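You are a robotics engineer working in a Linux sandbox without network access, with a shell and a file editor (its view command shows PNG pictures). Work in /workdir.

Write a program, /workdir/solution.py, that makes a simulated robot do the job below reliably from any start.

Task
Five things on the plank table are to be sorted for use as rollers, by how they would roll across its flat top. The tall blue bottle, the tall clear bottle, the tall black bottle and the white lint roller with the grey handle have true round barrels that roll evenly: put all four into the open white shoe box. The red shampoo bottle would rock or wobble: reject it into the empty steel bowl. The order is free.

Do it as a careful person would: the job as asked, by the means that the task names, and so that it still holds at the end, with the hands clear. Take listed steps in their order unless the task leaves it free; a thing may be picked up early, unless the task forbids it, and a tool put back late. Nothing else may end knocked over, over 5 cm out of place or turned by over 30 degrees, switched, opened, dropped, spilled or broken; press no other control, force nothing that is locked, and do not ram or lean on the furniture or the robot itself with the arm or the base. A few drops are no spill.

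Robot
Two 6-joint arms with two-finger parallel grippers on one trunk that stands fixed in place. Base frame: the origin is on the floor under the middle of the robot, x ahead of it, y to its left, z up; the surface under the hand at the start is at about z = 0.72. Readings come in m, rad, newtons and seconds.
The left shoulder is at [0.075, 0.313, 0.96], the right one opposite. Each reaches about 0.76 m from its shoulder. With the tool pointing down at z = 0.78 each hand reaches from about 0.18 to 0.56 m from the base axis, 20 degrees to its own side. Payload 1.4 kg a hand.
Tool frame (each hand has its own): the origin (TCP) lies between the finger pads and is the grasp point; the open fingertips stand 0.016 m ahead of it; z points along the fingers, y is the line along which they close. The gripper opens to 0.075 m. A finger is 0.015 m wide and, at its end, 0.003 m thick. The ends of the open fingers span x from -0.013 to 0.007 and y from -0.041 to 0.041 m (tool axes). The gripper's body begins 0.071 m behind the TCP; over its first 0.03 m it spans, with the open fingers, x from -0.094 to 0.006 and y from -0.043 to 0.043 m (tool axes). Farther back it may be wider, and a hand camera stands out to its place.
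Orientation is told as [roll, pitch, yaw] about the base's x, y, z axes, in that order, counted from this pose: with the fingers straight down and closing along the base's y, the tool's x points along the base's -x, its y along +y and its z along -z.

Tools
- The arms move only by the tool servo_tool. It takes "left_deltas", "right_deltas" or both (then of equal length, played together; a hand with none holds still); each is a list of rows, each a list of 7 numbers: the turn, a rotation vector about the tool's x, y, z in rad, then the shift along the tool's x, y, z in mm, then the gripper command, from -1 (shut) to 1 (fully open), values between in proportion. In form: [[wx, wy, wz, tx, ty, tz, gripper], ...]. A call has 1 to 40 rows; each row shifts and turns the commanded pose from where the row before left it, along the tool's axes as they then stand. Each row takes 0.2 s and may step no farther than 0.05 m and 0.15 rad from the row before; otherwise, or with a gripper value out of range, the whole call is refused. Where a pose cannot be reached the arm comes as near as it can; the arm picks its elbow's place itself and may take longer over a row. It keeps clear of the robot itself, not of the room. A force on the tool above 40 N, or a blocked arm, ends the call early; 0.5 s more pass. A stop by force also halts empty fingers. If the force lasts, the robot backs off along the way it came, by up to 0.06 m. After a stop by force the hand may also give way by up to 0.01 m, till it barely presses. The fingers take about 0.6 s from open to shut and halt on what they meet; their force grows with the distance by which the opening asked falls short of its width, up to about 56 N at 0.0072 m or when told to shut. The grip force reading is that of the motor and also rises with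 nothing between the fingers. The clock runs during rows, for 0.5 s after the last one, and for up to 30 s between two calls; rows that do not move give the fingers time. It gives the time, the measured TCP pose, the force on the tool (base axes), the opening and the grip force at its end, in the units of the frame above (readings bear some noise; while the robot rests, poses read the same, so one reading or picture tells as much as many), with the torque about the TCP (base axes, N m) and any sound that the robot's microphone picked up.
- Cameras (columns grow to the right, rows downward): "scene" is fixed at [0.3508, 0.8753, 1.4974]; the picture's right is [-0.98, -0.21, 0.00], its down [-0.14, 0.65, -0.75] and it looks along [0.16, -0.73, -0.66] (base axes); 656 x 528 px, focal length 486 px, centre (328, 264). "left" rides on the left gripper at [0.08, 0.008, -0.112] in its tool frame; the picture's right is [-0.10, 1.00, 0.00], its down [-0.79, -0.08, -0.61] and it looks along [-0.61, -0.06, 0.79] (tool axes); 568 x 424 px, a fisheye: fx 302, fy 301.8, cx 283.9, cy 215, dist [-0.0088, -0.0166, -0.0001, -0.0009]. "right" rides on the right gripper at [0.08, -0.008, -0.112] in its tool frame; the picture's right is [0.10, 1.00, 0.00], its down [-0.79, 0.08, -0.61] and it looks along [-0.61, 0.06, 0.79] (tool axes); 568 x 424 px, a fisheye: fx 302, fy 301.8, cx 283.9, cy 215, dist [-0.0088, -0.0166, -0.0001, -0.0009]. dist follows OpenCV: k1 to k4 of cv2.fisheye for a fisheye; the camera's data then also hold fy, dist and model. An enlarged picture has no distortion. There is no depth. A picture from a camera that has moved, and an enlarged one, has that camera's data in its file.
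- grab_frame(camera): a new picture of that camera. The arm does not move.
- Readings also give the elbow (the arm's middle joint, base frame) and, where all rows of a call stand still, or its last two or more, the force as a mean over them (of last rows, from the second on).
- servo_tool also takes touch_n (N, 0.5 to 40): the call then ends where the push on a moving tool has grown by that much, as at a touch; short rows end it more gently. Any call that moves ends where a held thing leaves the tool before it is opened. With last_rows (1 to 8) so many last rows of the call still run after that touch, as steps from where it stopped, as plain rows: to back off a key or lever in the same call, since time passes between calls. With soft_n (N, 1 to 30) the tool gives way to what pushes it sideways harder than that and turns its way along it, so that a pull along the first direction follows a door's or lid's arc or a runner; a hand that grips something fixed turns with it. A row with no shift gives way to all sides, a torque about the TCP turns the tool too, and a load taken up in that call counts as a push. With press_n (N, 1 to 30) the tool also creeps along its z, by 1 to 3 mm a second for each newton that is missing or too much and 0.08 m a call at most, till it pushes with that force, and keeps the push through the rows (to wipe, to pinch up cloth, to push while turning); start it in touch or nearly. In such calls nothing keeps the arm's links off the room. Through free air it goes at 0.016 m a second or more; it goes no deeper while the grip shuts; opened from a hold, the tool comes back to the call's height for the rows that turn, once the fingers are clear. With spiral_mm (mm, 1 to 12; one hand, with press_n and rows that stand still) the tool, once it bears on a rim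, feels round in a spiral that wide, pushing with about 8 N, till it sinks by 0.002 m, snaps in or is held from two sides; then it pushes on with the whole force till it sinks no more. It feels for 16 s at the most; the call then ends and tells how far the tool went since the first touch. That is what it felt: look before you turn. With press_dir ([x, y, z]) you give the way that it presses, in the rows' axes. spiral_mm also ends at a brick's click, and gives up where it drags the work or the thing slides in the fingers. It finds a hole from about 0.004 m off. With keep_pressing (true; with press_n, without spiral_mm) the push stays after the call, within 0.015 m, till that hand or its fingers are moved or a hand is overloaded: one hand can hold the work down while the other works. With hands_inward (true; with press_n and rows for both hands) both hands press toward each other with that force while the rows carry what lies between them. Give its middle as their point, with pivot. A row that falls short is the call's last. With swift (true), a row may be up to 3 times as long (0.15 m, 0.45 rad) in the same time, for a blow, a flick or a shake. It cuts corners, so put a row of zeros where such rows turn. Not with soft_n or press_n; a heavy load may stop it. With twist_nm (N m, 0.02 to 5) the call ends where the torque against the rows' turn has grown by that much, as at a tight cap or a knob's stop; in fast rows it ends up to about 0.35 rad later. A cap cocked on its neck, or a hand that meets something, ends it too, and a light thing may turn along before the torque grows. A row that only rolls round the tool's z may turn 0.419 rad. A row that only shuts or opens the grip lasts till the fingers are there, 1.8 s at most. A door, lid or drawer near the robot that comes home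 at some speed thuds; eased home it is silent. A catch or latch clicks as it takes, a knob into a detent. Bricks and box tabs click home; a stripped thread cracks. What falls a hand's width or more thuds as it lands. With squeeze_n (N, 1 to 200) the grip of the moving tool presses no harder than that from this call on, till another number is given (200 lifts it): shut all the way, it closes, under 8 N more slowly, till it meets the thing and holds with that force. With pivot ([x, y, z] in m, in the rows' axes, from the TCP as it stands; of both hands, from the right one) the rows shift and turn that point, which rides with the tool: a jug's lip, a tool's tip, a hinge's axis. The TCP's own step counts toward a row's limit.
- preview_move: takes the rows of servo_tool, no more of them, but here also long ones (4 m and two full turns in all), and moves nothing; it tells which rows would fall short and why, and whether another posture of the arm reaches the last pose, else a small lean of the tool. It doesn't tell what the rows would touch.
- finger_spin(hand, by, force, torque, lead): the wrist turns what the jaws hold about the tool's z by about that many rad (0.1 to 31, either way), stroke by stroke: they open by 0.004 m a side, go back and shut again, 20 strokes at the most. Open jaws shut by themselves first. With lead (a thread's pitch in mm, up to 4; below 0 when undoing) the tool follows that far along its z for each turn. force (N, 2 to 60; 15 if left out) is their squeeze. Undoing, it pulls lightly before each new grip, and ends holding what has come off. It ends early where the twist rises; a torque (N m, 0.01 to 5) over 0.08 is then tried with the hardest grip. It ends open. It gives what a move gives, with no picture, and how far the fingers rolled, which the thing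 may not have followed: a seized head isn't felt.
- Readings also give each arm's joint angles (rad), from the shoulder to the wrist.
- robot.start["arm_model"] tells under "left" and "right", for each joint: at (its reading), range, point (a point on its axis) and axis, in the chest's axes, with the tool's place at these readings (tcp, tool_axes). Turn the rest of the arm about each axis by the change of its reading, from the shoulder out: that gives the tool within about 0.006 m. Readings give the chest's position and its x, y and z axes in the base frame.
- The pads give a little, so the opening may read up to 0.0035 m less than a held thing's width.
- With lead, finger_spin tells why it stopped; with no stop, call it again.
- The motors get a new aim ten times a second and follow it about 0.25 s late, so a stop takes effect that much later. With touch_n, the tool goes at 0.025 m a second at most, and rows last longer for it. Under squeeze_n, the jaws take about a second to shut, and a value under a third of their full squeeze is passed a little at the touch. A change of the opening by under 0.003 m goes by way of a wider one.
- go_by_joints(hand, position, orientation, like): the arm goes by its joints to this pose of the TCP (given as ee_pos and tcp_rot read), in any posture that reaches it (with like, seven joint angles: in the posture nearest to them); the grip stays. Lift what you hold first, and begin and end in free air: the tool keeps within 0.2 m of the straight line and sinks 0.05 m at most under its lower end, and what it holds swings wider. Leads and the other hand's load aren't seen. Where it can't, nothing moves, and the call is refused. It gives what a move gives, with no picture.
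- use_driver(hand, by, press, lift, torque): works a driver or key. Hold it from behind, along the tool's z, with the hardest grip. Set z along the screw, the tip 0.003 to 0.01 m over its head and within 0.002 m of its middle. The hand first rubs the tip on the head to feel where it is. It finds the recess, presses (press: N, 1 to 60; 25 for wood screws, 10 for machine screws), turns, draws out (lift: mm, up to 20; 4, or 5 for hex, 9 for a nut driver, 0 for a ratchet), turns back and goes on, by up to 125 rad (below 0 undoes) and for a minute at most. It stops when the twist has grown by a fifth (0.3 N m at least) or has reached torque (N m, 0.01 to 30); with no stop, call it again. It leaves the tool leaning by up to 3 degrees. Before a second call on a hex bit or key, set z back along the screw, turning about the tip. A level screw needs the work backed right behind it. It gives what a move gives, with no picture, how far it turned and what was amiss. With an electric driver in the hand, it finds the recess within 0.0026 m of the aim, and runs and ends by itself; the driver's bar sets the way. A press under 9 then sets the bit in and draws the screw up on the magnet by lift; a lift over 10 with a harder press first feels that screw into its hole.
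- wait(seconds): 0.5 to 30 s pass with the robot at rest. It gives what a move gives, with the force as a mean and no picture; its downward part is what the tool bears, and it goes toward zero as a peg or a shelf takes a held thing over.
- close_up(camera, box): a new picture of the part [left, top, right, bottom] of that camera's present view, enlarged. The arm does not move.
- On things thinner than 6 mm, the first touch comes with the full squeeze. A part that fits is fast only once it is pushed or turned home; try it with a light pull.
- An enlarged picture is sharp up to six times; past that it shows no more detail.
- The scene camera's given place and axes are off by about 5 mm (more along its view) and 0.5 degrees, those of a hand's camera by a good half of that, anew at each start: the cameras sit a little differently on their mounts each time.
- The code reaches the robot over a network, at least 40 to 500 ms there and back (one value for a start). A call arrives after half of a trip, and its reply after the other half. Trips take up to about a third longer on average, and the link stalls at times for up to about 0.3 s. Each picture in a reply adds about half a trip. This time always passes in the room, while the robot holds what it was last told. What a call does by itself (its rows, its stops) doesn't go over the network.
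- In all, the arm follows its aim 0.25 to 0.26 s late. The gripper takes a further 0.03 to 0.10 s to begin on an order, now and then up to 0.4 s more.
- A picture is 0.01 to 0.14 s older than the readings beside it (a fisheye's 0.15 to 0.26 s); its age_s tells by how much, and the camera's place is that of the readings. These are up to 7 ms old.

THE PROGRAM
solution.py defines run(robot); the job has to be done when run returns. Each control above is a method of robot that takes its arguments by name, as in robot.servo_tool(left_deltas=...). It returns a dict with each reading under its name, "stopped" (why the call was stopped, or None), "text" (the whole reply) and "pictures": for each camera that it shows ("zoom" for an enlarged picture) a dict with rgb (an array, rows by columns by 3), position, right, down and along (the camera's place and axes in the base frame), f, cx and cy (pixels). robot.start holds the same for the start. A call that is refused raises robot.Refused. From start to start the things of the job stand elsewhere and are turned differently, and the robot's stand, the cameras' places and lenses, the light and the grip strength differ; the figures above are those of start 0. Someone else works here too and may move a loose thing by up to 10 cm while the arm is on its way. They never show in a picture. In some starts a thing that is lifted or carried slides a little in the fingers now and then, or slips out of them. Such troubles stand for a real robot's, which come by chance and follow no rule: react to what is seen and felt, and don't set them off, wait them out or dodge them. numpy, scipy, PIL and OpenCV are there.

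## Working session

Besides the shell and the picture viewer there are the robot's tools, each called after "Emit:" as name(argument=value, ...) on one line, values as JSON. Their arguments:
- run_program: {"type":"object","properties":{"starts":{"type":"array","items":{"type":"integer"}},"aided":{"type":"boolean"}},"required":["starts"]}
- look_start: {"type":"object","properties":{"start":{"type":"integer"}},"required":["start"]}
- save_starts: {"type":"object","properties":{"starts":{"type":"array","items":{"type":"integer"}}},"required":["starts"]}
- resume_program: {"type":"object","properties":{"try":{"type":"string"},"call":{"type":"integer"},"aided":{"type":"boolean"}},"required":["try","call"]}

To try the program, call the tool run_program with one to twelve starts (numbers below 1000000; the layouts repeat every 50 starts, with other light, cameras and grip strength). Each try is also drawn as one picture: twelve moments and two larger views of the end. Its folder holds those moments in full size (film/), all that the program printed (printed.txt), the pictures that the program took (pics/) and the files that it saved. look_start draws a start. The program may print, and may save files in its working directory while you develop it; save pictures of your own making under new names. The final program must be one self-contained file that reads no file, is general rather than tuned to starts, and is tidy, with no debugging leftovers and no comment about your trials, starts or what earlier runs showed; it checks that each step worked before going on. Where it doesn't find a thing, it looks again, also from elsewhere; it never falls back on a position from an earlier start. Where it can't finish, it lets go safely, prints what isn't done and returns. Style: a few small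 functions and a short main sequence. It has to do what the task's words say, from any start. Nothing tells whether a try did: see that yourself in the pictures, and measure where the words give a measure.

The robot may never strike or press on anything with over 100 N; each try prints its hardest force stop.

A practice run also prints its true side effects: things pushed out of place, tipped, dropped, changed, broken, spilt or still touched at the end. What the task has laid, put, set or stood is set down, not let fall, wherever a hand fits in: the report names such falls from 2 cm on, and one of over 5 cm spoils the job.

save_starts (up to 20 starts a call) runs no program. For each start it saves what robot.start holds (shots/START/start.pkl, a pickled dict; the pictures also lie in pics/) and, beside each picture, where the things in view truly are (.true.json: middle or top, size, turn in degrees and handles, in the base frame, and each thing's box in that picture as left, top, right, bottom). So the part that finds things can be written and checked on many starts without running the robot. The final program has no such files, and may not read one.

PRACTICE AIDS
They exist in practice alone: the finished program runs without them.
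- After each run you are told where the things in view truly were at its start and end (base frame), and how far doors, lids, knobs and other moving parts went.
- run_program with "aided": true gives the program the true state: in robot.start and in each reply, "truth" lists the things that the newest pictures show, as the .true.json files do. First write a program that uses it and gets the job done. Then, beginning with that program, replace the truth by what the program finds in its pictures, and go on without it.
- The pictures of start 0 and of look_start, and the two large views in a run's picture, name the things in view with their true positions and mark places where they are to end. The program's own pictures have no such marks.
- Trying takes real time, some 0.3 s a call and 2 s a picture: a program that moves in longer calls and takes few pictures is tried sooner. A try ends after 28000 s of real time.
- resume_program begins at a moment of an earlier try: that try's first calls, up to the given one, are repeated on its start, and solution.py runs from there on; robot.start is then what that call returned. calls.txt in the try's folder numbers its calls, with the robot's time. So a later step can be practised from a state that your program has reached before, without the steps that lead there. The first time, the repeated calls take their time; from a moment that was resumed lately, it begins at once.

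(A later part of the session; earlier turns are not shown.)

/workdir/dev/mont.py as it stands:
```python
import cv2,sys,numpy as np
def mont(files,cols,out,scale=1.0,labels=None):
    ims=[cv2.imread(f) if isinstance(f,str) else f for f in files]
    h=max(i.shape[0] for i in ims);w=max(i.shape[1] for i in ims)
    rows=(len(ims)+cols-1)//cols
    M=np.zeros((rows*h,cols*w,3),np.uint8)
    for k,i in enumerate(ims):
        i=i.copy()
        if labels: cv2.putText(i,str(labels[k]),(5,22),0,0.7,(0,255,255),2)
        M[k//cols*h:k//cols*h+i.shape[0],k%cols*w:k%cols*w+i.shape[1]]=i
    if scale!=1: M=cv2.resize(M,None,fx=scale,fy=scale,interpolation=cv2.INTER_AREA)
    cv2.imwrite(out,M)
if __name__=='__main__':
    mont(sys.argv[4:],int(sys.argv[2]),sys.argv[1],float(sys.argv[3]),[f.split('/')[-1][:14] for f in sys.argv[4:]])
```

```bash
cd /workdir; ls; ls dev runs; wc -l dev/*.py; cat dev/p1.py
```

```text
dev
pics
runs
shots
solution.py
start0
dev:
base.py
cal.py
cams.pkl
kin.py
m1.png
m2.png
m3.png
mont.py
p1.py
p2.py
sol.py
summ.py
t1.py
t2.py
t3.py
t4.py
t5.py
t6.py
t7.py
util.py

runs:
003_start13
004_start16
004_start22
005_start10
005_start13
   54 dev/base.py
  114 dev/cal.py
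   39 dev/kin.py
   14 dev/mont.py
  434 dev/p1.py
  146 dev/p2.py
  580 dev/sol.py
   10 dev/summ.py
   16 dev/t1.py
   16 dev/t2.py
   23 dev/t3.py
   38 dev/t4.py
   48 dev/t5.py
   44 dev/t6.py
   20 dev/t7.py
   21 dev/util.py
 1617 total
"""Put three tall bottles and a lint roller into the shoe box, and the shampoo into the bowl.

The things are found by fitting their outlines to the pictures of all three cameras; the same
fit tells how far each arm truly is from its readings. Poses are 4 x 4 matrices in the base
frame, and most functions take whole arrays of them.
"""
import cv2
import numpy as np
from scipy.spatial.transform import Rotation

TABLE = 0.72
AREA = (0.28, 0.92, -0.68, 0.68)
X, Y, Z = np.eye(3)
RANDOM = np.random.default_rng(0)


# ---------------------------------------------------------------- geometry

def dot(a, b):
    return np.einsum("...i,...i->...", a, b)


def norm(a):
    return np.sqrt(dot(a, a))


def unit(a):
    return a / (norm(a)[..., None] + 1e-9)


def ramp(value, zero, one):
    return np.clip((value - zero) / (one - zero), 0, 1)


def grid(*axes):
    return np.stack(np.meshgrid(*axes, indexing="ij"), -1).reshape(-1, len(axes))


def shift(offset):
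    pose = np.tile(np.eye(4), np.shape(offset)[:-1] + (1, 1))
    pose[..., :3, 3] = offset
    return pose


def turn(axis, angle=1.0):
    vector = np.asarray(angle)[..., None] * axis
    pose = shift(0 * vector)
    pose[..., :3, :3] = Rotation.from_rotvec(vector.reshape(-1, 3)).as_matrix().reshape(pose[..., :3, :3].shape)
    return pose


def apply(pose, points):
    return points @ np.swapaxes(pose[..., :3, :3], -1, -2) + pose[..., None, :3, 3]


def invert(pose):
    back = shift(-np.einsum("...ji,...j->...i", pose[..., :3, :3], pose[..., :3, 3]))
    back[..., :3, :3] = np.swapaxes(pose[..., :3, :3], -1, -2)
    return back


def nudge(pose, twist):
    """The pose turned about its own origin by twist[:3] and shifted by twist[3:] (base axes)."""
    moved = turn(twist[..., :3]) @ pose
    moved[..., :3, 3] = pose[..., :3, 3] + twist[..., 3:]
    return moved


def climb(score, points, spread, rounds=4, keep=48):
    """Random search for the best point; score(points, fineness) may sharpen as the search narrows."""
    for step in range(rounds + 1):
        values = np.concatenate([score(part, 0.6 ** step) for part in np.array_split(points, len(points) // 4000 + 1)])
        best = points[np.argsort(-values)[:max(keep >> step, 4)]]
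        noise = RANDOM.normal(size=(8 * keep, points.shape[1])) * 0.55 ** step
        points = np.vstack([best, np.resize(best, noise.shape) + noise @ spread])
    return best[0]


# ---------------------------------------------------------------- the things

BLUE, RED, BLACK, GREY, WHITE, PLAIN, BROWN = range(7)


class Round:
    """A body of revolution about its z axis, with the origin under its foot.

    profile: (height, radius) from foot to top; tints: (height it begins at, tint);
    rims: (height, +1 or -1) of the circles that face up or down; holds: heights to grip it at.
    """

    def __init__(self, name, profile, tints, rims, holds=(), hollow=False):
        self.name, self.holds, self.hollow, self.pose = name, holds, hollow, None
        self.heights, self.radii = np.array(profile).T
        self.length, self.width = self.heights[-1], self.radii.max()
        along = np.arange(0.012, self.length - 0.003, self.length / 17)
        slope = (self.radius(along + 0.002) - self.radius(along - 0.002)) / 0.004
        sides = [(h, s, side, 0) for h, s in zip(along, slope) for side in (-1, 1) if abs(s) < 1.2 and not hollow]
        arcs = [(h, 0, angle, end) for h, end in rims for angle in np.linspace(-1.35, 1.35, 15 if hollow else 6)]
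        self.marks = np.array(sides + arcs).T
        self.tints = np.array([[tint for start, tint in tints if start <= h][-1] for h in self.marks[0]])
        steps = np.arange(0.012, self.length, 0.016)
        self.balls = np.array([(0, 0, h, self.radius(h)) for h in steps])
        if hollow:
            self.balls = np.array([(r * np.cos(a), r * np.sin(a), h - 0.008, 0.01) for a in np.arange(0, 6.28, 0.14)
                                   for h in (0.025, 0.04, self.length) for r in [self.radius(h) - 0.008]])

    def radius(self, height):
        return np.interp(height, self.heights, self.radii)

    def outline(self, eye):
        """Seen from eye (own frame): outline points, their tangents, points just inside, tints, and which exist."""
        height, slope, angle, end = self.marks
        radius, over = self.radius(height), eye[..., 2:] - height
        cos = np.where(end, 0, (radius + slope * over) / (norm(eye[..., :2])[..., None] + 1e-6))
        angle = np.where(end, angle + np.pi * (end * over > 0), angle * np.arccos(np.clip(cos, -1, 1)))
        angle = angle + np.arctan2(eye[..., 1:2], eye[..., :1])
        out = np.stack([np.cos(angle), np.sin(angle), 0 * angle], -1)
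        points = height[:, None] * Z + radius[:, None] * out
        tangents = np.where(end[:, None], out[..., [1, 0, 2]] * [-1, 1, 0], Z + slope[:, None] * out)
        return points, tangents, points - 0.007 * out - 0.004 * end[:, None] * Z, self.tints, np.abs(cos) < 0.9

    def gap(self, points):
        local = apply(invert(self.pose), points)
        height = local[..., 2]
        aside = norm(local[..., :2]) - self.radius(height)
        beyond = np.maximum(-height, height - self.length)
        aside = 0.8 * np.abs(aside) if self.hollow else aside
        return np.hypot(np.maximum(aside, 0), np.maximum(beyond, 0)) + np.minimum(np.maximum(aside, beyond), 0)

    def contains(self, point):
        return norm(point[..., :2] - self.pose[:2, 3]) < 0.75 * self.width


class Box:
    """An open box with the origin under the middle of its floor."""

    hollow, width = True, 0.0

    def __init__(self, name, size):
        self.name, self.pose, self.length = name, None, size[2]
        self.half = np.array(size[:2]) / 2 - 0.002
        marks, balls = [], []
        for out in (X, Y, -X, -Y):
            along = np.cross(Z, out)
            wall, reach = out * (np.abs(out[:2]) @ self.half), np.abs(along[:2]) @ self.half
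            for s in np.linspace(-0.9, 0.9, int(reach / 0.014)) * reach:
                marks.append((wall + s * along + self.length * Z, along, -Z, out, 0 * Z))
            for s in np.linspace(-0.85, 0.85, int(reach / 0.025)) * reach:
                marks.append((wall + 0.002 * out + s * along, along, Z, out, out))
            for side, h in grid([-1, 1], [0.025, 0.06, 0.095]):
                marks.append((wall + 0.002 * out + side * (reach + 0.002) * along + h * Z, Z, -side * along, out, out))
            balls += [(*(wall + s * along + h * Z), 0.009) for s, h in
                      grid(np.arange(-reach, reach, 0.013), np.linspace(0.008, self.length - 0.008, 8))]
        self.marks, self.balls = np.swapaxes(marks, 0, 1), np.array(balls)

    def outline(self, eye):
        points, tangents, inward, out, face = self.marks
        sight = eye[..., None, :] - points
        return (points + 0 * sight, tangents + 0 * sight, points + 0.012 * inward + 0 * sight,
                np.where(dot(sight, out) > 0, PLAIN, BROWN), dot(sight, face) >= 0.03 * norm(face))

    def gap(self, points):
        local = apply(invert(self.pose), points)
        beyond = np.abs(local[..., :2]) - self.half
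        aside = norm(np.maximum(beyond, 0)) + np.minimum(beyond.max(-1), 0)
        return np.hypot(aside, np.maximum(local[..., 2] - self.length + 0.002, 0)) - 0.002

    def contains(self, point):
        return (np.abs((point - self.pose[:3, 3]) @ self.pose[:3, :2]) < self.half).all(-1)


def bottle(name, height, shoulder, radius, cap, tint):
    profile = [(0, radius - 0.003), (0.005, radius), (shoulder, radius), (height - 0.025, 0.0135),
               (height - 0.0215, 0.0135), (height - 0.021, cap), (height, cap)]
    return Round(name, profile, [(0, tint)], [(0.001, -1), (height, 1)], holds=[height - 0.011])


def lint_roller(name):
    profile = [(0, 0.014), (0.0039, 0.014), (0.004, 0.0255), (0.104, 0.0255), (0.1041, 0.016), (0.135, 0.0115),
               (0.165, 0.0135), (0.19, 0.0145), (0.207, 0.012), (0.217, 0.004)]
    return Round(name, profile, [(0, WHITE), (0.1041, GREY)], [(0.004, -1), (0.104, 1)], holds=[0.178, 0.07])


def middle(thing, pose=None):
    pose = thing.pose if pose is None else pose
    return pose[..., :3, 3] + thing.length / 2 * pose[..., :3, 2]


def resting(thing, places, floor=TABLE):
    """Poses on the floor from rows of (x, y) of the middle, heading and tilt of the axis."""
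    tilt = np.clip(places[..., 3], 0, np.pi / 2)
    pose = turn(Z, places[..., 2]) @ turn(Y, tilt)
    pose[..., :2, 3] = places[..., :2] - thing.length / 2 * pose[..., :2, 2]
    pose[..., 2, 3] = floor + thing.width * np.sin(tilt)
    return pose


def balls_of(thing, pose):
    centres = apply(pose, thing.balls[:, :3])
    return np.concatenate([centres, 0 * centres[..., :1] + thing.balls[:, 3:]], -1)


# ---------------------------------------------------------------- the arms' build

LINKS = [((0, 0, 0), Z), ((0.02, 0, 0), Y), ((0, 0, 0.264), Y), ((0, 0, 0.2522), Y), ((0, 0, 0.074), -X), ((0, 0, 0), Z)]
TCP = np.array([0.044, 0, 0.1662])
LIMITS = np.array([(-1.6, 1.6), (-1.4, 2.0), (0.25, 2.76), (-1.28, 1.76), (-1.4, 1.4), (-1.95, 1.95)])
OPEN = 0.075


def base_of(side):
    return np.array([0.06, 0.3 * side, 0.96])


def chain(side, joints):
    """The frames of the six joints and of the tool."""
    frames = [shift(base_of(side))]
    for k, (offset, axis) in enumerate(LINKS):
        frames.append(frames[-1] @ shift(offset) @ turn(axis, joints[..., k]))
    return frames[1:] + [frames[-1] @ shift(TCP)]


def joints_for(side, pose):
    wrist = pose[..., :3, 3] - pose[..., :3, :3] @ TCP - base_of(side)
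    out, x, z = unit(wrist * [1, 1, 0]), pose[..., :3, 0], pose[..., :3, 2]
    pitch = np.arctan2(dot(z, out), z[..., 2]) % (2 * np.pi)
    shoulder, upper, fore, hand = (norm(np.array(offset)) for offset, _ in LINKS[1:5])
    far, high = dot(wrist, out) - shoulder - hand * np.sin(pitch), wrist[..., 2] - hand * np.cos(pitch)
    bend = np.arccos(np.clip((far ** 2 + high ** 2 - upper ** 2 - fore ** 2) / (2 * upper * fore), -1, 1))
    lift = np.arctan2(far, high) - np.arctan2(fore * np.sin(bend), upper + fore * np.cos(bend))
    under = np.cos(pitch)[..., None] * out - np.sin(pitch)[..., None] * Z
    return np.stack([np.arctan2(out[..., 1], out[..., 0]), lift, bend, pitch - lift - bend,
                     np.arcsin(np.clip(dot(z, np.cross(Z, out)), -1, 1)),
                     np.arctan2(dot(np.cross(under, x), z), dot(under, x))], -1)


def slack(joints):
    return np.minimum(joints - LIMITS[:, 0], LIMITS[:, 1] - joints).min(-1)


def hand_balls(opening, steps):
    """Fingers, body and camera as balls (x, y, z, radius) in the tool's frame."""
    corners = np.array([(-0.001, 0.001, 0.01, 0.007), (-0.003, 0.006, -0.06, 0.011),
                        (-0.003, 0.024, -0.058, 0.011), (-0.086, 0.005, -0.064, 0.011)]) + [0, opening / 2, 0, 0]
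    shares = grid(*[range(steps + 1)] * 4)
    finger = shares[shares.sum(1) == steps] @ corners / steps
    body = [(x, y, -0.087, 0.02) for x, y in grid(np.linspace(-0.012, -0.076, steps), np.linspace(-0.03, 0.03, steps))]
    motor = [(-0.044, 0, z, 0.034) for z in (-0.12, -0.155, -0.19)]
    camera = [(0.01, 0, -0.117, 0.009), (0.034, 0, -0.116, 0.009), (0.056, 0, -0.115, 0.009), (0.084, 0, -0.117, 0.021)]
    return np.vstack([finger, finger * [1, -1, 1, 1], body, motor, camera])


def arm_balls(side, joints, opening, steps=3):
    frames = chain(side, joints)
    along = np.linspace(0, 0.26, 2 * steps)
    parts = [(frames[6], hand_balls(opening, steps)),
             (frames[3], np.array([(0, 0, 0, 0.042), (-0.05, 0, 0.074, 0.042)])),
             (frames[2], np.array([(-0.05 + 0.19 * s, 0, s, 0.038) for s in along])),
             (frames[1], np.array([(0, 0, s, 0.04) for s in along]))]
    centres = np.concatenate([apply(frame, balls[:, :3]) for frame, balls in parts], -2)
    return np.concatenate([centres, 0 * centres[..., :1] + np.vstack([balls[:, 3:] for _, balls in parts])], -1)


# ---------------------------------------------------------------- pictures

def tint_maps(rgb):
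    """For each tint, how well each pixel fits it (0 to 1)."""
    r, g, b = np.moveaxis(np.log(cv2.GaussianBlur(rgb, (0, 0), 1.3) + 8), -1, 0)
    light, warm, green = (r + g + b) / 3, r - b, g - (r + b) / 2
    neutral = (np.abs(warm) < 0.25) & (np.abs(green) < 0.1) & (light > 3.6)
    if neutral.any():
        warm, green = warm - np.median(warm[neutral]), green - np.median(green[neutral])
    plain = ramp(np.abs(warm), 0.36, 0.2) * ramp(np.abs(green), 0.22, 0.12)
    return np.stack([ramp(warm, -0.3, -0.6), ramp(green, -0.15, -0.3) * ramp(warm, 0, 0.2), plain * ramp(light, 4.4, 3.9),
                     plain * ramp(light, 3.6, 4.0), plain * ramp(light, 4.3, 4.8), plain * ramp(light, 3.2, 3.6),
                     ramp(warm, 0.05, 0.2) * ramp(np.abs(green), 0.25, 0.15)])


def contrast_channels(rgb):
    grey = rgb.mean(-1, keepdims=True)
    return grey + 2 * (rgb - grey)


def edge_maps(rgb):
    """At blurs of 1, 2, 4 ... pixels: the edges' direction, as cosine and sine of the doubled angle."""
    maps = []
    for blur in 2.0 ** np.arange(5):
        soft = cv2.GaussianBlur(contrast_channels(rgb), (0, 0), blur)
        dv, du = np.gradient(soft, axis=(0, 1)) * (blur / (soft.mean(-1, keepdims=True) + 25))
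        uu, vv, uv = dot(du, du), dot(dv, dv), dot(du, dv)
        maps.append(np.stack([uu - vv, 2 * uv], -1) / (uu + vv + 0.04 ** 2)[..., None])
    return np.stack(maps)


class Mount:
    """What carries a camera. error is how far it is off its reading; the fit narrows cov down."""

    def __init__(self, name, picture):
        self.name, self.anchor = name, shift(picture["position"])
        self.error, self.cov = np.zeros(6), np.diag([0.008] * 3 + [0.008] * 3) ** 2

    def correction(self, error):
        return nudge(self.anchor, error) @ invert(self.anchor)

    def loosen(self):
        self.cov = self.cov + np.diag([0.0005] * 6) ** 2


class View:
    def __init__(self, picture, mount):
        self.picture, self.mount, self.rgb = picture, mount, picture["rgb"].astype(np.float32)
        self.given = shift(picture["position"])
        self.given[:3, :3] = Rotation.from_matrix(np.transpose([picture[k] for k in ("right", "down", "along")])).as_matrix()
        self.tints, self.edges = tint_maps(self.rgb), edge_maps(self.rgb)
        self.sharp = cv2.GaussianBlur(contrast_channels(self.rgb), (0, 0), 0.8)
        self.size, self.depths = np.array(self.rgb.shape[1::-1]), {}

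    def camera(self, error=None):
        return self.mount.correction(self.mount.error if error is None else error) @ self.given

    def pixels(self, points):
        """Pixel places of points given in the camera's frame."""
        lens, points = self.picture, points.astype(np.float32)
        scale = 1 / np.maximum(points[..., 2], 1e-3)
        if lens.get("model") == "fisheye":
            off = norm(points[..., :2]) + 1e-9
            angle = np.arctan2(off, points[..., 2])
            bent = np.polyval(np.float32([*lens["dist"][::-1], 1]), np.minimum(angle, 1.2) ** 2)
            scale = angle * bent / off
        focal = np.float32([lens["f"], lens.get("fy", lens["f"])])
        return points[..., :2] * scale[..., None] * focal + np.float32([lens["cx"] - 0.5, lens["cy"] - 0.5])

    def index(self, pixels):
        return tuple(np.clip(pixels[..., k] + 0.5, 0, self.size[k] - 1).astype(int) for k in (1, 0))

    def cover(self, thing, balls):
        """Note how far off the nearest of these balls is at each pixel; they may hide the thing."""
        centres = apply(invert(self.camera()), balls[:, :3])
        far, depth = norm(centres), np.full(self.size[::-1], 9, np.float32)
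        spots, radii = self.pixels(centres), self.picture["f"] * balls[:, 3] / far
        for k in np.argsort(-far):
            if centres[k, 2] > 0.3 * far[k] and far[k] > 0.035:
                cv2.circle(depth, (int(spots[k, 0]), int(spots[k, 1])), int(1.08 * radii[k]) + 2, float(far[k]), -1)
        depth[:4] = depth[-4:] = depth[:, :4] = depth[:, -4:] = 0
        if self.picture.get("model") == "fisheye":
            cv2.circle(depth, (int(self.picture["cx"]), int(self.picture["cy"])), int(1.25 * self.picture["f"]),
                       0, int(0.4 * self.picture["f"]))
        self.depths[thing] = depth

    def trace(self, thing, seen_as):
        """The outline of a thing with the poses seen_as in the camera's frame."""
        points, tangents, inner, tints, exist = thing.outline(invert(seen_as)[..., :3, 3])
        spots = apply(seen_as, points)
        pixels, far = self.pixels(spots), norm(spots)
        normals = unit(self.pixels(apply(seen_as, points + 0.002 * tangents)) - pixels)[..., ::-1] * [1, -1]
        shown = exist & (self.depths[thing][self.index(pixels)] > far)
        return points, pixels, normals, far, shown, self.tints[(tints, *self.index(self.pixels(apply(seen_as, inner))))]

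    def match(self, thing, seen_as, blur):
        """How many outline points are in sight, and how many of them lie on an edge of the right tint."""
        _, pixels, normals, far, shown, tinted = self.trace(thing, seen_as)
        level = np.clip(np.log2(blur * self.picture["f"] / far) + 0.5, 0, 4).astype(int)
        edge = self.edges[(level, *self.index(pixels))]
        edge = edge[..., 0] * (normals[..., 0] ** 2 - normals[..., 1] ** 2) + edge[..., 1] * 2 * normals.prod(-1)
        return np.stack([shown.sum(-1), (shown * tinted * (0.25 + 0.75 * edge)).sum(-1)]) / shown.shape[-1]

    def misses(self, thing, pose, reach):
        """Outline points, their normals, how many pixels along these the nearest edge lies, and weights."""
        points, pixels, normals, far, shown, tinted = self.trace(thing, invert(self.camera()) @ pose)
        reach = np.clip(reach * self.picture["f"] / far, 250 * reach + 1.5, 1500 * reach + 2)
        steps = np.linspace(-1, 1, 33)
        line = pixels[:, None] + (reach[:, None] * steps)[..., None] * normals[:, None]
        ahead, behind = (cv2.remap(self.sharp, np.float32(line + s * normals[:, None]), None, cv2.INTER_LINEAR) for s in (0.8, -0.8))
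        rise = norm(ahead - behind)
        best = (rise * (1 - 0.5 * steps ** 2)).argmax(1)
        strength = (rise / ((ahead + behind).mean(-1) / 2 + 25))[np.arange(len(best)), best]
        weights = shown * (0.15 + 0.85 * tinted) * ramp(strength, 0.04, 0.2) * (1 - steps[best] ** 2) ** 2
        return points, normals, reach * steps[best], weights / (2.5 ** 2 + (0.0012 * self.picture["f"] / far) ** 2)


def evidence(views, thing, poses, blur):
    """Above 0 where the pictures speak for the thing at these poses, below 0 where they speak against."""
    shown, matched = sum(view.match(thing, invert(view.camera()) @ poses, blur) for view in views)
    return matched - 0.35 * shown


def align(view, things):
    """Roughly correct a camera's error, so that the things appear where they are known to be."""
    mount = view.mount
    spread = np.linalg.cholesky(mount.cov).T

    def score(draws, fineness):
        back = invert(view.camera(mount.error + draws @ spread))
        shown, matched = sum(view.match(thing, back @ thing.pose, 0.01 * fineness) for thing in things)
        return matched - 0.35 * shown - 0.01 * dot(draws, draws)

    size = len(spread)
    count = 300 if np.trace(mount.cov) < 0.003 else 4000
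    draws = np.vstack([np.zeros(size), 1.2 * RANDOM.normal(size=(count, size))])
    return mount.error + climb(score, draws, 0.3 * np.eye(size), keep=24) @ spread


def fit(views, play, prior, reaches=(0.008, 0.006, 0.004, 0.003, 0.002, 0.002)):
    """Draw outlines onto edges by moving the things (each within its play) and the cameras (near their prior)."""
    owners = [view.mount for view in views] + list(play)
    covs = [view.mount.cov for view in views] + [np.diag(play[thing]) ** 2 for thing in play]
    ends = np.cumsum([len(cov) for cov in covs])
    part = {owner: slice(end - len(cov), end) for owner, cov, end in zip(owners, covs, ends)}
    stiffness, state = np.zeros((ends[-1], ends[-1])), np.zeros(ends[-1])
    for owner, cov in zip(owners, covs):
        stiffness[part[owner], part[owner]] = np.linalg.inv(cov)
    for view in views:
        state[part[view.mount]] = view.mount.error - prior[view.mount]
    for reach in reaches:
        normal, pull = stiffness.copy(), -stiffness @ state
        for view in views:
            mount = view.mount
            cameras = invert(view.camera(mount.error + 1e-3 * np.eye(len(mount.error) + 1, len(mount.error), -1)))
            for thing in play:
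                poses = nudge(thing.pose, state[part[thing]] + 1e-3 * np.eye(7, 6, -1))
                points, normals, misses, weights = view.misses(thing, poses[0], reach)
                slopes = np.zeros((len(state), len(points)))
                for owner, seen_as in ((mount, cameras @ poses[0]), (thing, cameras[0] @ poses)):
                    pixels = view.pixels(apply(seen_as, points))
                    slopes[part[owner]] = dot(pixels[1:] - pixels[0], normals) / 1e-3
                normal += slopes * weights @ slopes.T
                pull += slopes @ (weights * misses)
        state += np.linalg.solve(normal, pull)
        for view in views:
            view.mount.error = prior[view.mount] + state[part[view.mount]]
    for thing in play:
        thing.pose = nudge(thing.pose, state[part[thing]])
    cov = np.linalg.inv(normal)
    return {view.mount: cov[part[view.mount], part[view.mount]] for view in views}
```

```bash
cd /workdir; cat dev/p2.py; cat dev/util.py; cat dev/t7.py; cat dev/base.py
```

```text
# ---------------------------------------------------------------- moving

def read_pose(reply, name):
    pose = shift(reply[name + "_ee_pos"])
    pose[:3, :3] = Rotation.from_euler("xyz", reply[name + "_tcp_rot"]).as_matrix() @ np.diag([-1, 1, -1])
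    return pose


class Arm:
    """An arm and the mount of its camera. error: six joint offsets, then the hand's play in its own frame."""

    PLAY = np.array([0.005] * 3 + [0.002] * 3)

    def __init__(self, robot, name, side):
        self.robot, self.name, self.side = robot, name, side
        self.error, self.cov = np.zeros(12), np.diag([0.02, 0.025, 0.035, 0.045, 0.03, 0.05, *self.PLAY]) ** 2
        self.note(robot.start)
        self.aim, self.opening = self.reading, OPEN

    def note(self, reply):
        self.reading, self.width = read_pose(reply, self.name), reply[self.name + "_gripper_width"]

    def pose(self, error=None):
        error = self.error if error is None else error
        joints = joints_for(self.side, self.reading) + error[..., :6]
        return chain(self.side, joints)[-1] @ nudge(np.eye(4), error[..., 6:])

    def correction(self, error):
        return self.pose(error) @ invert(self.reading)

    def loosen(self):
        self.error[6:] = self.cov[6:] = self.cov[:, 6:] = 0
        self.cov += np.diag([0.001] * 6 + list(self.PLAY)) ** 2

    def joints(self):
        return joints_for(self.side, self.pose())

    def balls(self, steps=3):
        return arm_balls(self.side, self.joints(), self.width, steps)


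# ---------------------------------------------------------------- keeping track

class Scene:
    def __init__(self, robot):
        self.robot = robot
        self.arms = [Arm(robot, "left", 1), Arm(robot, "right", -1)]
        self.mounts = self.arms + [Mount("scene", robot.start["pictures"]["scene"])]
        self.box = Box("shoe box", (0.311, 0.191, 0.116))
        self.bowl = Round("steel bowl", [(0, 0.058), (0.05, 0.088), (0.054, 0.097), (0.056, 0.097)], [(0, WHITE)],
                          [(0.0545, 1), (0.0545, -1)], hollow=True)
        self.shampoo = bottle("red shampoo bottle", 0.151, 0.101, 0.034, 0.015, RED)
        self.roller = lint_roller("lint roller")
        self.bottles = [bottle("blue bottle", 0.241, 0.157, 0.0297, 0.016, BLUE),
                        bottle("black bottle", 0.221, 0.145, 0.0297, 0.016, BLACK),
                        bottle("clear bottle", 0.201, 0.132, 0.0297, 0.016, GREY)]
        self.things = [self.bottles[0], self.shampoo, self.bowl, self.bottles[1], self.box, self.roller, self.bottles[2]]
        self.held, self.views = None, []

    def known(self, but=None):
        return [thing for thing in self.things if thing.pose is not None and thing is not but]

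    def floor(self, point):
        """The height of what lies under a point: the table, or the floor of the box or bowl."""
        return TABLE + sum(0.004 * vessel.contains(point) for vessel in (self.box, self.bowl) if vessel.pose is not None)

    def cover(self, views, things):
        arms = [arm.balls(6) for arm in self.arms]
        for thing in things:
            balls = np.vstack(arms + [balls_of(other, other.pose) for other in self.known(but=thing)])
            for view in views:
                view.cover(thing, balls)

    def guesses(self, thing):
        """Batches of places to try a thing at, the likeliest first, each with the spread to refine it by."""
        def spots(step, headings, tilts):
            return grid(np.arange(*AREA[:2], step), np.arange(*AREA[2:], step), headings, tilts)

        if thing is self.box:
            yield spots(0.02, np.arange(0, np.pi, 0.13), [0]), [0.008, 0.008, 0.05, 0]
        elif thing is not self.roller:
            yield spots(0.009, [0], [0]), [0.004, 0.004, 0, 0]
        if not thing.hollow:
            yield spots(0.02, np.arange(0, 2 * np.pi, 0.26), [np.pi / 2]), [0.008, 0.008, 0.1, 0]
            leaning = spots(0.02, np.arange(0, 2 * np.pi, 0.35), [0.3, 0.55, 0.8, 1.05, 1.3])
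            leaning = leaning[self.floor(leaning[:, :3]) + 0 * leaning[:, 0] > TABLE]
            if len(leaning):
                yield leaning, [0.008, 0.008, 0.12, 0.1]

    def search(self, views, thing):
        """The best pose for a thing anywhere on the table, and the evidence for it."""
        def poses(places):
            return resting(thing, places, TABLE if thing.hollow else self.floor(places[..., :3]))

        def score(places, fineness):
            value = evidence(views, thing, poses(places), 0.008 * fineness)
            for other in self.known(but=thing):
                if not thing.hollow:
                    value -= ramp(other.gap(middle(thing, poses(places))), 0.016, 0.004)
            return value

        found = (-1.0, None)
        for places, spread in self.guesses(thing):
            place = climb(score, places, np.diag(spread))[None]
            found = max(found, (score(place, 0.3)[0], poses(place)[0]), key=lambda pair: pair[0])
            if found[0] > 0.2 * len(views):
                break
        return found

    def play(self, thing):
        """How far a fit may turn and shift a thing: one that stands or lies stays on its floor."""
        upright = abs(thing.pose[2, 2])
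        if thing is self.held or 0.05 < upright < 0.999:
            return np.array([0.1] * 3 + [0.01] * 3)
        return np.array([1e-4, 1e-4, 0.05, 0.01, 0.01, 0.001])

    def update(self, views, prior):
        """Look for the things that these views don't show where they were, then fit everything."""
        for thing in self.things:
            self.cover(views, [thing])
            before = 0 if thing.pose is None else evidence(views, thing, thing.pose, 0.003)
            if thing is not self.held and (thing.pose is None or before < 0.1 * len(views)):
                value, pose = self.search(views, thing)
                if value > max(before + 0.08, 0.12):
                    thing.pose = pose
                elif before < -0.1:
                    thing.pose = None
        self.cover(views, self.known())
        return fit(views, {thing: self.play(thing) for thing in self.known()}, prior)

    def take_in(self, views):
        for view in views:
            view.mount.loosen()
        prior = {view.mount: view.mount.error.copy() for view in views}
        if not self.known():
            self.update(views[:1], prior)
        if self.known():
            self.cover(views, self.known())
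            for view in views:
                view.mount.error = align(view, self.known())
            fit(views, {thing: self.play(thing) for thing in self.known()}, prior)
        for mount, cov in self.update(views, prior).items():
            mount.cov = cov
        self.views = views
import sys,json,pickle,time
sys.path.insert(0,'/workdir/dev');sys.path.insert(0,'/workdir')
import numpy as np,cv2
np.set_printoptions(suppress=True,linewidth=220)
from mont import mont
NAMES={'blue bottle':'empty blue bottle','black bottle':'empty black bottle','clear bottle':'empty clear bottle','steel bowl':'bright steel rinse bowl'}
def truth_of(s):
    T={}
    for c in('scene','left','right'):
        for o in json.load(open(f'/workdir/shots/{s}/pics/000_{c}.true.json'))['things']: T[o['name']]=o
    return T
class Fake:
    def __init__(s,d): s.start=d
def overlay(S,sc,view,z=1):
    im=(255*(view.rgb[...,::-1]/255.)**.7).astype(np.uint8);im=cv2.resize(im,None,fx=z,fy=z,interpolation=cv2.INTER_CUBIC)
    sc.cover([view],sc.known())
    for t in sc.known():
        _,px,n,far,shown,tint=view.trace(t,S.invert(view.camera())@t.pose)
        for (u,v),s,c in zip(px,shown,tint):
            if abs(u)<2000 and abs(v)<2000: cv2.circle(im,(int(((u+.5)*z-.5)*16),int(((v+.5)*z-.5)*16)),20 if s else 10,((0,255,0) if c>.5 else (0,255,255)) if s else (0,0,255),-1,cv2.LINE_AA,4)
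    return im
from util import *
import importlib
open('/workdir/dev/sol.py','w').write(open('/workdir/dev/p1.py').read()+open('/workdir/dev/p2.py').read())
import sol as S
ims=[]
for s in eval(sys.argv[1]):
    d=pickle.load(open(f'/workdir/shots/{s}/start.pkl','rb'));T=truth_of(s);t0=time.time()
    sc=S.Scene(Fake(d));V=[S.View(d['pictures'][m.name],m) for m in sc.mounts]
    if abs(d['left_ee_pos'][1])>.4: V=[V[1],V[0],V[2]]
    sc.take_in(V)
    out=[]
    for t in sc.things:
        o=T.get(NAMES.get(t.name,t.name))
        if t.pose is None: out.append(t.name[:5]+'   ---   ');continue
        sh,m=sum(v.match(t,S.invert(v.camera())@t.pose,.003) for v in V)
        e=(S.middle(t)-o['centre'])*1000 if o else [0,0]
        out.append('%s %3d %3d %.1f/%.2f'%(t.name[:5],e[0],e[1],sh,m/max(sh,1e-6)))
    print('%2d'%s,'%4.1fs'%(time.time()-t0),' | '.join(out),flush=True)
    if len(ims)<6: ims+=[overlay(S,sc,v) for v in V]
mont(ims,3,'/workdir/dev/m1.png',.9)
import pickle, time
import numpy as np
import cv2
from scipy.spatial.transform import Rotation as Rot

DOWN = np.diag([-1.0, 1.0, -1.0])
SIDE = {"left": 1.0, "right": -1.0}

def read_pose(r, hand):
    return np.array(r[hand + "_ee_pos"]), Rot.from_euler("xyz", r[hand + "_tcp_rot"]).as_matrix() @ DOWN

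def tool_axes(heading, lean, roll=0.0):
    return Rot.from_euler("ZYZ", [heading, -lean, roll]).as_matrix() @ DOWN

def rows_to(p0, R0, p1, R1, grip, step=0.04, turn=0.14):
    w = Rot.from_matrix(R0.T @ R1).as_rotvec()
    n = int(max(1, np.ceil(np.linalg.norm(p1 - p0) / step), np.ceil(np.linalg.norm(w) / turn)))
    rows = []
    for k in range(n):
        Rk = R0 @ Rot.from_rotvec(w * k / n).as_matrix()
        rows.append([*(w / n), *(Rk.T @ (p1 - p0) / n * 1000), grip])
    return [[float(v) for v in r] for r in rows]

def project(cam, P):
    d = np.asarray(P) - cam["position"]
    x, y, z = d @ cam["right"], d @ cam["down"], d @ cam["along"]
    if cam.get("model") == "fisheye":
        r = np.hypot(x, y) + 1e-9
        t = np.arctan2(r, z)
        k = cam["dist"]
        s = t * (1 + k[0] * t**2 + k[1] * t**4 + k[2] * t**6 + k[3] * t**8) / r
    else:
        s = 1 / np.maximum(z, 1e-3)
    return np.stack([cam["cx"] + cam["f"] * s * x, cam["cy"] + cam.get("fy", cam["f"]) * s * y], -1)

class Arm:
    def __init__(s, robot, hand, log):
        s.robot, s.hand, s.log = robot, hand, log
        s.p, s.R = read_pose(robot.start, hand); s.g = 1.0
    def go(s, p=None, R=None, g=None, step=0.04, **kw):
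        p = s.p if p is None else np.array(p, float); R = s.R if R is None else R; s.g = s.g if g is None else g
        r = s.robot.servo_tool(**{s.hand + "_deltas": rows_to(s.p, s.R, p, R, s.g, step)}, **kw)
        s.p, s.R, s.r = p, R, r
        mp, mR = read_pose(r, s.hand)
        if r["stopped"]:
            print("STOP", r["stopped"], "|", r["text"][:300].split("\n")[:2], "short by", ((mp - p) * 1000).round(1)); s.p, s.R = mp, mR
        return r
    def tell(s, tag):
        r = s.r; mp, mR = read_pose(r, s.hand)
        print(tag, "t", r["t"], "err", ((mp - s.p) * 1000).round(1), "w", r[s.hand + "_gripper_width"], "gf", r[s.hand + "_grasp_force"], "F", r[s.hand + "_wrist_force"])
    def snap(s, tag):
        r = s.robot.grab_frame(camera=s.hand)
        s.log.append((tag, s.hand, s.r, r))
        return r
```

```bash
cd /workdir; cat solution.py; cat dev/mont.py; cat runs/005_start10/printed.txt | head -80; cat runs/005_start10/calls.txt | head -30
```

```text
import pickle, time
import numpy as np
import cv2
from scipy.spatial.transform import Rotation as Rot

DOWN = np.diag([-1.0, 1.0, -1.0])
SIDE = {"left": 1.0, "right": -1.0}

def read_pose(r, hand):
    return np.array(r[hand + "_ee_pos"]), Rot.from_euler("xyz", r[hand + "_tcp_rot"]).as_matrix() @ DOWN

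def tool_axes(heading, lean, roll=0.0):
    return Rot.from_euler("ZYZ", [heading, -lean, roll]).as_matrix() @ DOWN

def rows_to(p0, R0, p1, R1, grip, step=0.04, turn=0.14):
    w = Rot.from_matrix(R0.T @ R1).as_rotvec()
    n = int(max(1, np.ceil(np.linalg.norm(p1 - p0) / step), np.ceil(np.linalg.norm(w) / turn)))
    rows = []
    for k in range(n):
        Rk = R0 @ Rot.from_rotvec(w * k / n).as_matrix()
        rows.append([*(w / n), *(Rk.T @ (p1 - p0) / n * 1000), grip])
    return [[float(v) for v in r] for r in rows]

def project(cam, P):
    d = np.asarray(P) - cam["position"]
    x, y, z = d @ cam["right"], d @ cam["down"], d @ cam["along"]
    if cam.get("model") == "fisheye":
        r = np.hypot(x, y) + 1e-9
        t = np.arctan2(r, z)
        k = cam["dist"]
        s = t * (1 + k[0] * t**2 + k[1] * t**4 + k[2] * t**6 + k[3] * t**8) / r
    else:
        s = 1 / np.maximum(z, 1e-3)
    return np.stack([cam["cx"] + cam["f"] * s * x, cam["cy"] + cam.get("fy", cam["f"]) * s * y], -1)

class Arm:
    def __init__(s, robot, hand, log):
        s.robot, s.hand, s.log = robot, hand, log
        s.p, s.R = read_pose(robot.start, hand); s.g = 1.0
    def go(s, p=None, R=None, g=None, step=0.04, **kw):
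        p = s.p if p is None else np.array(p, float); R = s.R if R is None else R; s.g = s.g if g is None else g
        r = s.robot.servo_tool(**{s.hand + "_deltas": rows_to(s.p, s.R, p, R, s.g, step)}, **kw)
        s.p, s.R, s.r = p, R, r
        mp, mR = read_pose(r, s.hand)
        if r["stopped"]:
            print("STOP", r["stopped"], "|", r["text"][:300].split("\n")[:2], "short by", ((mp - p) * 1000).round(1)); s.p, s.R = mp, mR
        return r
    def tell(s, tag):
        r = s.r; mp, mR = read_pose(r, s.hand)
        print(tag, "t", r["t"], "err", ((mp - s.p) * 1000).round(1), "w", r[s.hand + "_gripper_width"], "gf", r[s.hand + "_grasp_force"], "F", r[s.hand + "_wrist_force"])
    def snap(s, tag):
        r = s.robot.grab_frame(camera=s.hand)
        s.log.append((tag, s.hand, s.r, r))
        return r

def run(robot):
    log = []
    T = {o["name"]: o for o in robot.start["truth"]}
    L, Rr = Arm(robot, "left", log), Arm(robot, "right", log)
    for A, s in ((L, 1), (Rr, -1)):
        A.go([A.p[0], A.p[1], 1.05], tool_axes(0, .3))
        for p, R in [((.3, .25 * s, 1.1), tool_axes(-.25 * s, .4)), ((.25, .35 * s, 1.06), tool_axes(-.5 * s, .4)), ((.36, .15 * s, 1.15), tool_axes(-.4 * s, .6)), ((.36, .15 * s, 1.15), tool_axes(0, .65)), ((.45, .3 * s, 1.1), tool_axes(0, .5, -1.3 * s)), ((.3, .25 * s, 1.1), tool_axes(-.25 * s, .4)), ((.55, .1 * s, 1.1), tool_axes(-.3 * s, .8)), ((.3, .25 * s, 1.1), tool_axes(-.25 * s, .4))]:
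            A.go(p, R); r = A.snap("cal")
            T.update({o["name"]: o for o in r["truth"]})
    print(list(r.keys()))
    c = np.array(T["lint roller"]["centre"])
    L.go([c[0] - .1, c[1], 1.05], tool_axes(0, .3))
    L.go([c[0] - .05, c[1] + .03, .98], tool_axes(0, .25)); r = L.snap("roller")
    u = project(r["pictures"]["left"], c)
    log.append(("zoom", "left", L.r, robot.close_up(camera="left", box=[int(u[0] - 130), max(0, int(u[1] - 100)), int(u[0] + 130), int(u[1] + 100)])))
    sc = robot.start["pictures"]["scene"]; u = project(sc, c); h = .13 * sc["f"] / np.linalg.norm(c - sc["position"])
    L.go([.3, .3, 1.08], tool_axes(0, .4))
    log.append(("zoom", "left", L.r, robot.close_up(camera="scene", box=[int(u[0] - h), int(u[1] - h), int(u[0] + h), min(527, int(u[1] + h))])))
    b = np.array(T["empty blue bottle"]["centre"]); b[2] = .961 - .011
    hd = np.arctan2(b[1] - .3, b[0] - .06); R = tool_axes(hd, 1.15)
    g = b + R @ [0.003, 0, .004]
    L.go(g - R[:, 2] * .07 + [0, 0, .03], tool_axes(hd, .5)); L.snap("pre.5")
    L.go(g - R[:, 2] * .06, R); L.snap("pre")
    L.go(g, step=.02); L.snap("at"); L.tell("at")
    L.go(g=-1); L.snap("held"); L.tell("held")
    L.go(g + [0, 0, .135]); r = L.snap("lifted"); L.tell("lifted")
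    print([o for o in r["truth"] if "blue" in o["name"]])
    x = np.array(T["shoe box"]["centre"]); d = np.array([x[0] - .02, x[1] + .05, g[2] + .135])
    L.go(d, tool_axes(np.arctan2(d[1] - .3, d[0] - .06), 1.15)); L.snap("over"); L.tell("over")
    L.go([d[0], d[1], g[2] + .025]); L.tell("low"); L.snap("low")
    r = L.go([d[0], d[1], g[2] - .02], step=.005, touch_n=4); L.tell("touch"); print(r["text"]); print("z", r["left_ee_pos"][2] - g[2])
    L.go(); L.tell("still"); print("z", L.r["left_ee_pos"][2] - g[2])
    L.go(g=1); L.tell("open"); L.snap("open"); print("z", L.r["left_ee_pos"][2] - g[2])
    L.go(L.p - L.R[:, 2] * .08); L.snap("back")
    pickle.dump(log, open("log.pkl", "wb"))
import cv2,sys,numpy as np
def mont(files,cols,out,scale=1.0,labels=None):
    ims=[cv2.imread(f) if isinstance(f,str) else f for f in files]
    h=max(i.shape[0] for i in ims);w=max(i.shape[1] for i in ims)
    rows=(len(ims)+cols-1)//cols
    M=np.zeros((rows*h,cols*w,3),np.uint8)
    for k,i in enumerate(ims):
        i=i.copy()
        if labels: cv2.putText(i,str(labels[k]),(5,22),0,0.7,(0,255,255),2)
        M[k//cols*h:k//cols*h+i.shape[0],k%cols*w:k%cols*w+i.shape[1]]=i
    if scale!=1: M=cv2.resize(M,None,fx=scale,fy=scale,interpolation=cv2.INTER_AREA)
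    cv2.imwrite(out,M)
if __name__=='__main__':
    mont(sys.argv[4:],int(sys.argv[2]),sys.argv[1],float(sys.argv[3]),[f.split('/')[-1][:14] for f in sys.argv[4:]])
['stopped', 'text', 'taken', 'truth', 'pictures']
at t 51.2 err [-4.9  2.4 -1.9] w 0.0749 gf 0.1 F [-4.0, 0.9, 0.0]
held t 52.8 err [-3.7  2.6 -2.6] w 0.0304 gf 51.8 F [-2.6, 0.6, 2.7]
lifted t 54.7 err [ -1.5   1.  -10.1] w 0.0304 gf 51.8 F [0.2, 0.2, -3.5]
[{'name': 'empty blue bottle', 'centre': [0.498, 0.202, 0.966], 'size': [0.06, 0.06, 0.238], 'yaw': 92.0, 'tilt': 1, 'foot_top_z': [0.846, 1.085]}]
over t 56.5 err [-2.5  3.7  0.7] w 0.0304 gf 52.2 F [-9.2, 3.3, -4.3]
low t 58.1 err [-1.1  3.4  4.7] w 0.0304 gf 52.1 F [3.7, -0.4, 2.3]
STOP stopped in row 10 (left hand): the force on the tool changed by as much as was asked; the commanded pose now lies on the row's line, as far along as the tool got | ['t: 61.3', 'left_ee_pos: [0.6462, 0.1568, 0.9481]'] short by [ 4.2  1.8 22.5]
touch t 61.3 err [0. 0. 0.] w 0.0304 gf 52.2 F [-0.1, -1.0, -0.3]
t: 61.3
left_ee_pos: [0.6462, 0.1568, 0.9481]
left_tcp_rot: [0.0, -1.19, -0.239]
left_wrist_force: [-0.1, -1.0, -0.3]
left_moment: [0.02, 0.07, 0.02]
left_gripper_width: 0.0304
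left_grasp_force: 52.2
left_joint angles: [0.241, 0.586, 0.0, 1.641, -0.274, 1.573, 0.0]
left_elbow: [0.2211, 0.26, 1.1799]
right_ee_pos: [0.3033, -0.2492, 1.1007]
right_tcp_rot: [-0.002, -0.408, 0.252]
right_wrist_force: [0.3, -0.1, 0.0]
right_moment: [0.0, 0.02, 0.0]
right_gripper_width: 0.0749
right_grasp_force: 0.1
right_joint angles: [0.202, -0.185, 0.0, 1.503, 1.415, 1.553, -0.044]
right_elbow: [0.032, -0.3061, 1.2189]
left joints allow a turn about the tool's z of: [2.094, -2.094]
chest position: [0.0, 0.0002, 0.9601]
chest axes: [[1.0, 0.0, 0.0], [0.0, 1.0, 0.0], [0.0, 0.0, 1.0]]
stopped in row 10 (left hand): the force on the tool changed by as much as was asked; the commanded pose now lies on the row's line, as far along as the tool got
z 0.0024722415843182466
still t 62.2 err [0. 0. 0.] w 0.0304 gf 51.5 F [-0.2, 0.2, 0.2]
z 0.0024722415843182466
open t 63.5 err [-0.9  0.  -1.5] w 0.0749 gf 0.1 F [-0.7, -0.5, -1.1]
z 0.0009722415843181897
1 1.2 s servo_tool
2 3.3 s servo_tool
3 3.5 s grab_frame
4 5.0 s servo_tool
5 5.3 s grab_frame
6 7.5 s servo_tool
7 7.6 s grab_frame
8 9.1 s servo_tool
9 9.2 s grab_frame
10 12.0 s servo_tool
11 12.2 s grab_frame
12 14.6 s servo_tool
13 14.8 s grab_frame
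14 17.2 s servo_tool
15 17.4 s grab_frame
16 19.8 s servo_tool
17 19.9 s grab_frame
18 21.7 s servo_tool
19 23.0 s servo_tool
20 23.2 s grab_frame
21 24.6 s servo_tool
22 24.8 s grab_frame
23 27.0 s servo_tool
24 27.2 s grab_frame
25 28.6 s servo_tool
26 28.7 s grab_frame
27 31.5 s servo_tool
28 31.7 s grab_frame
29 34.1 s servo_tool
30 34.3 s grab_frame
```

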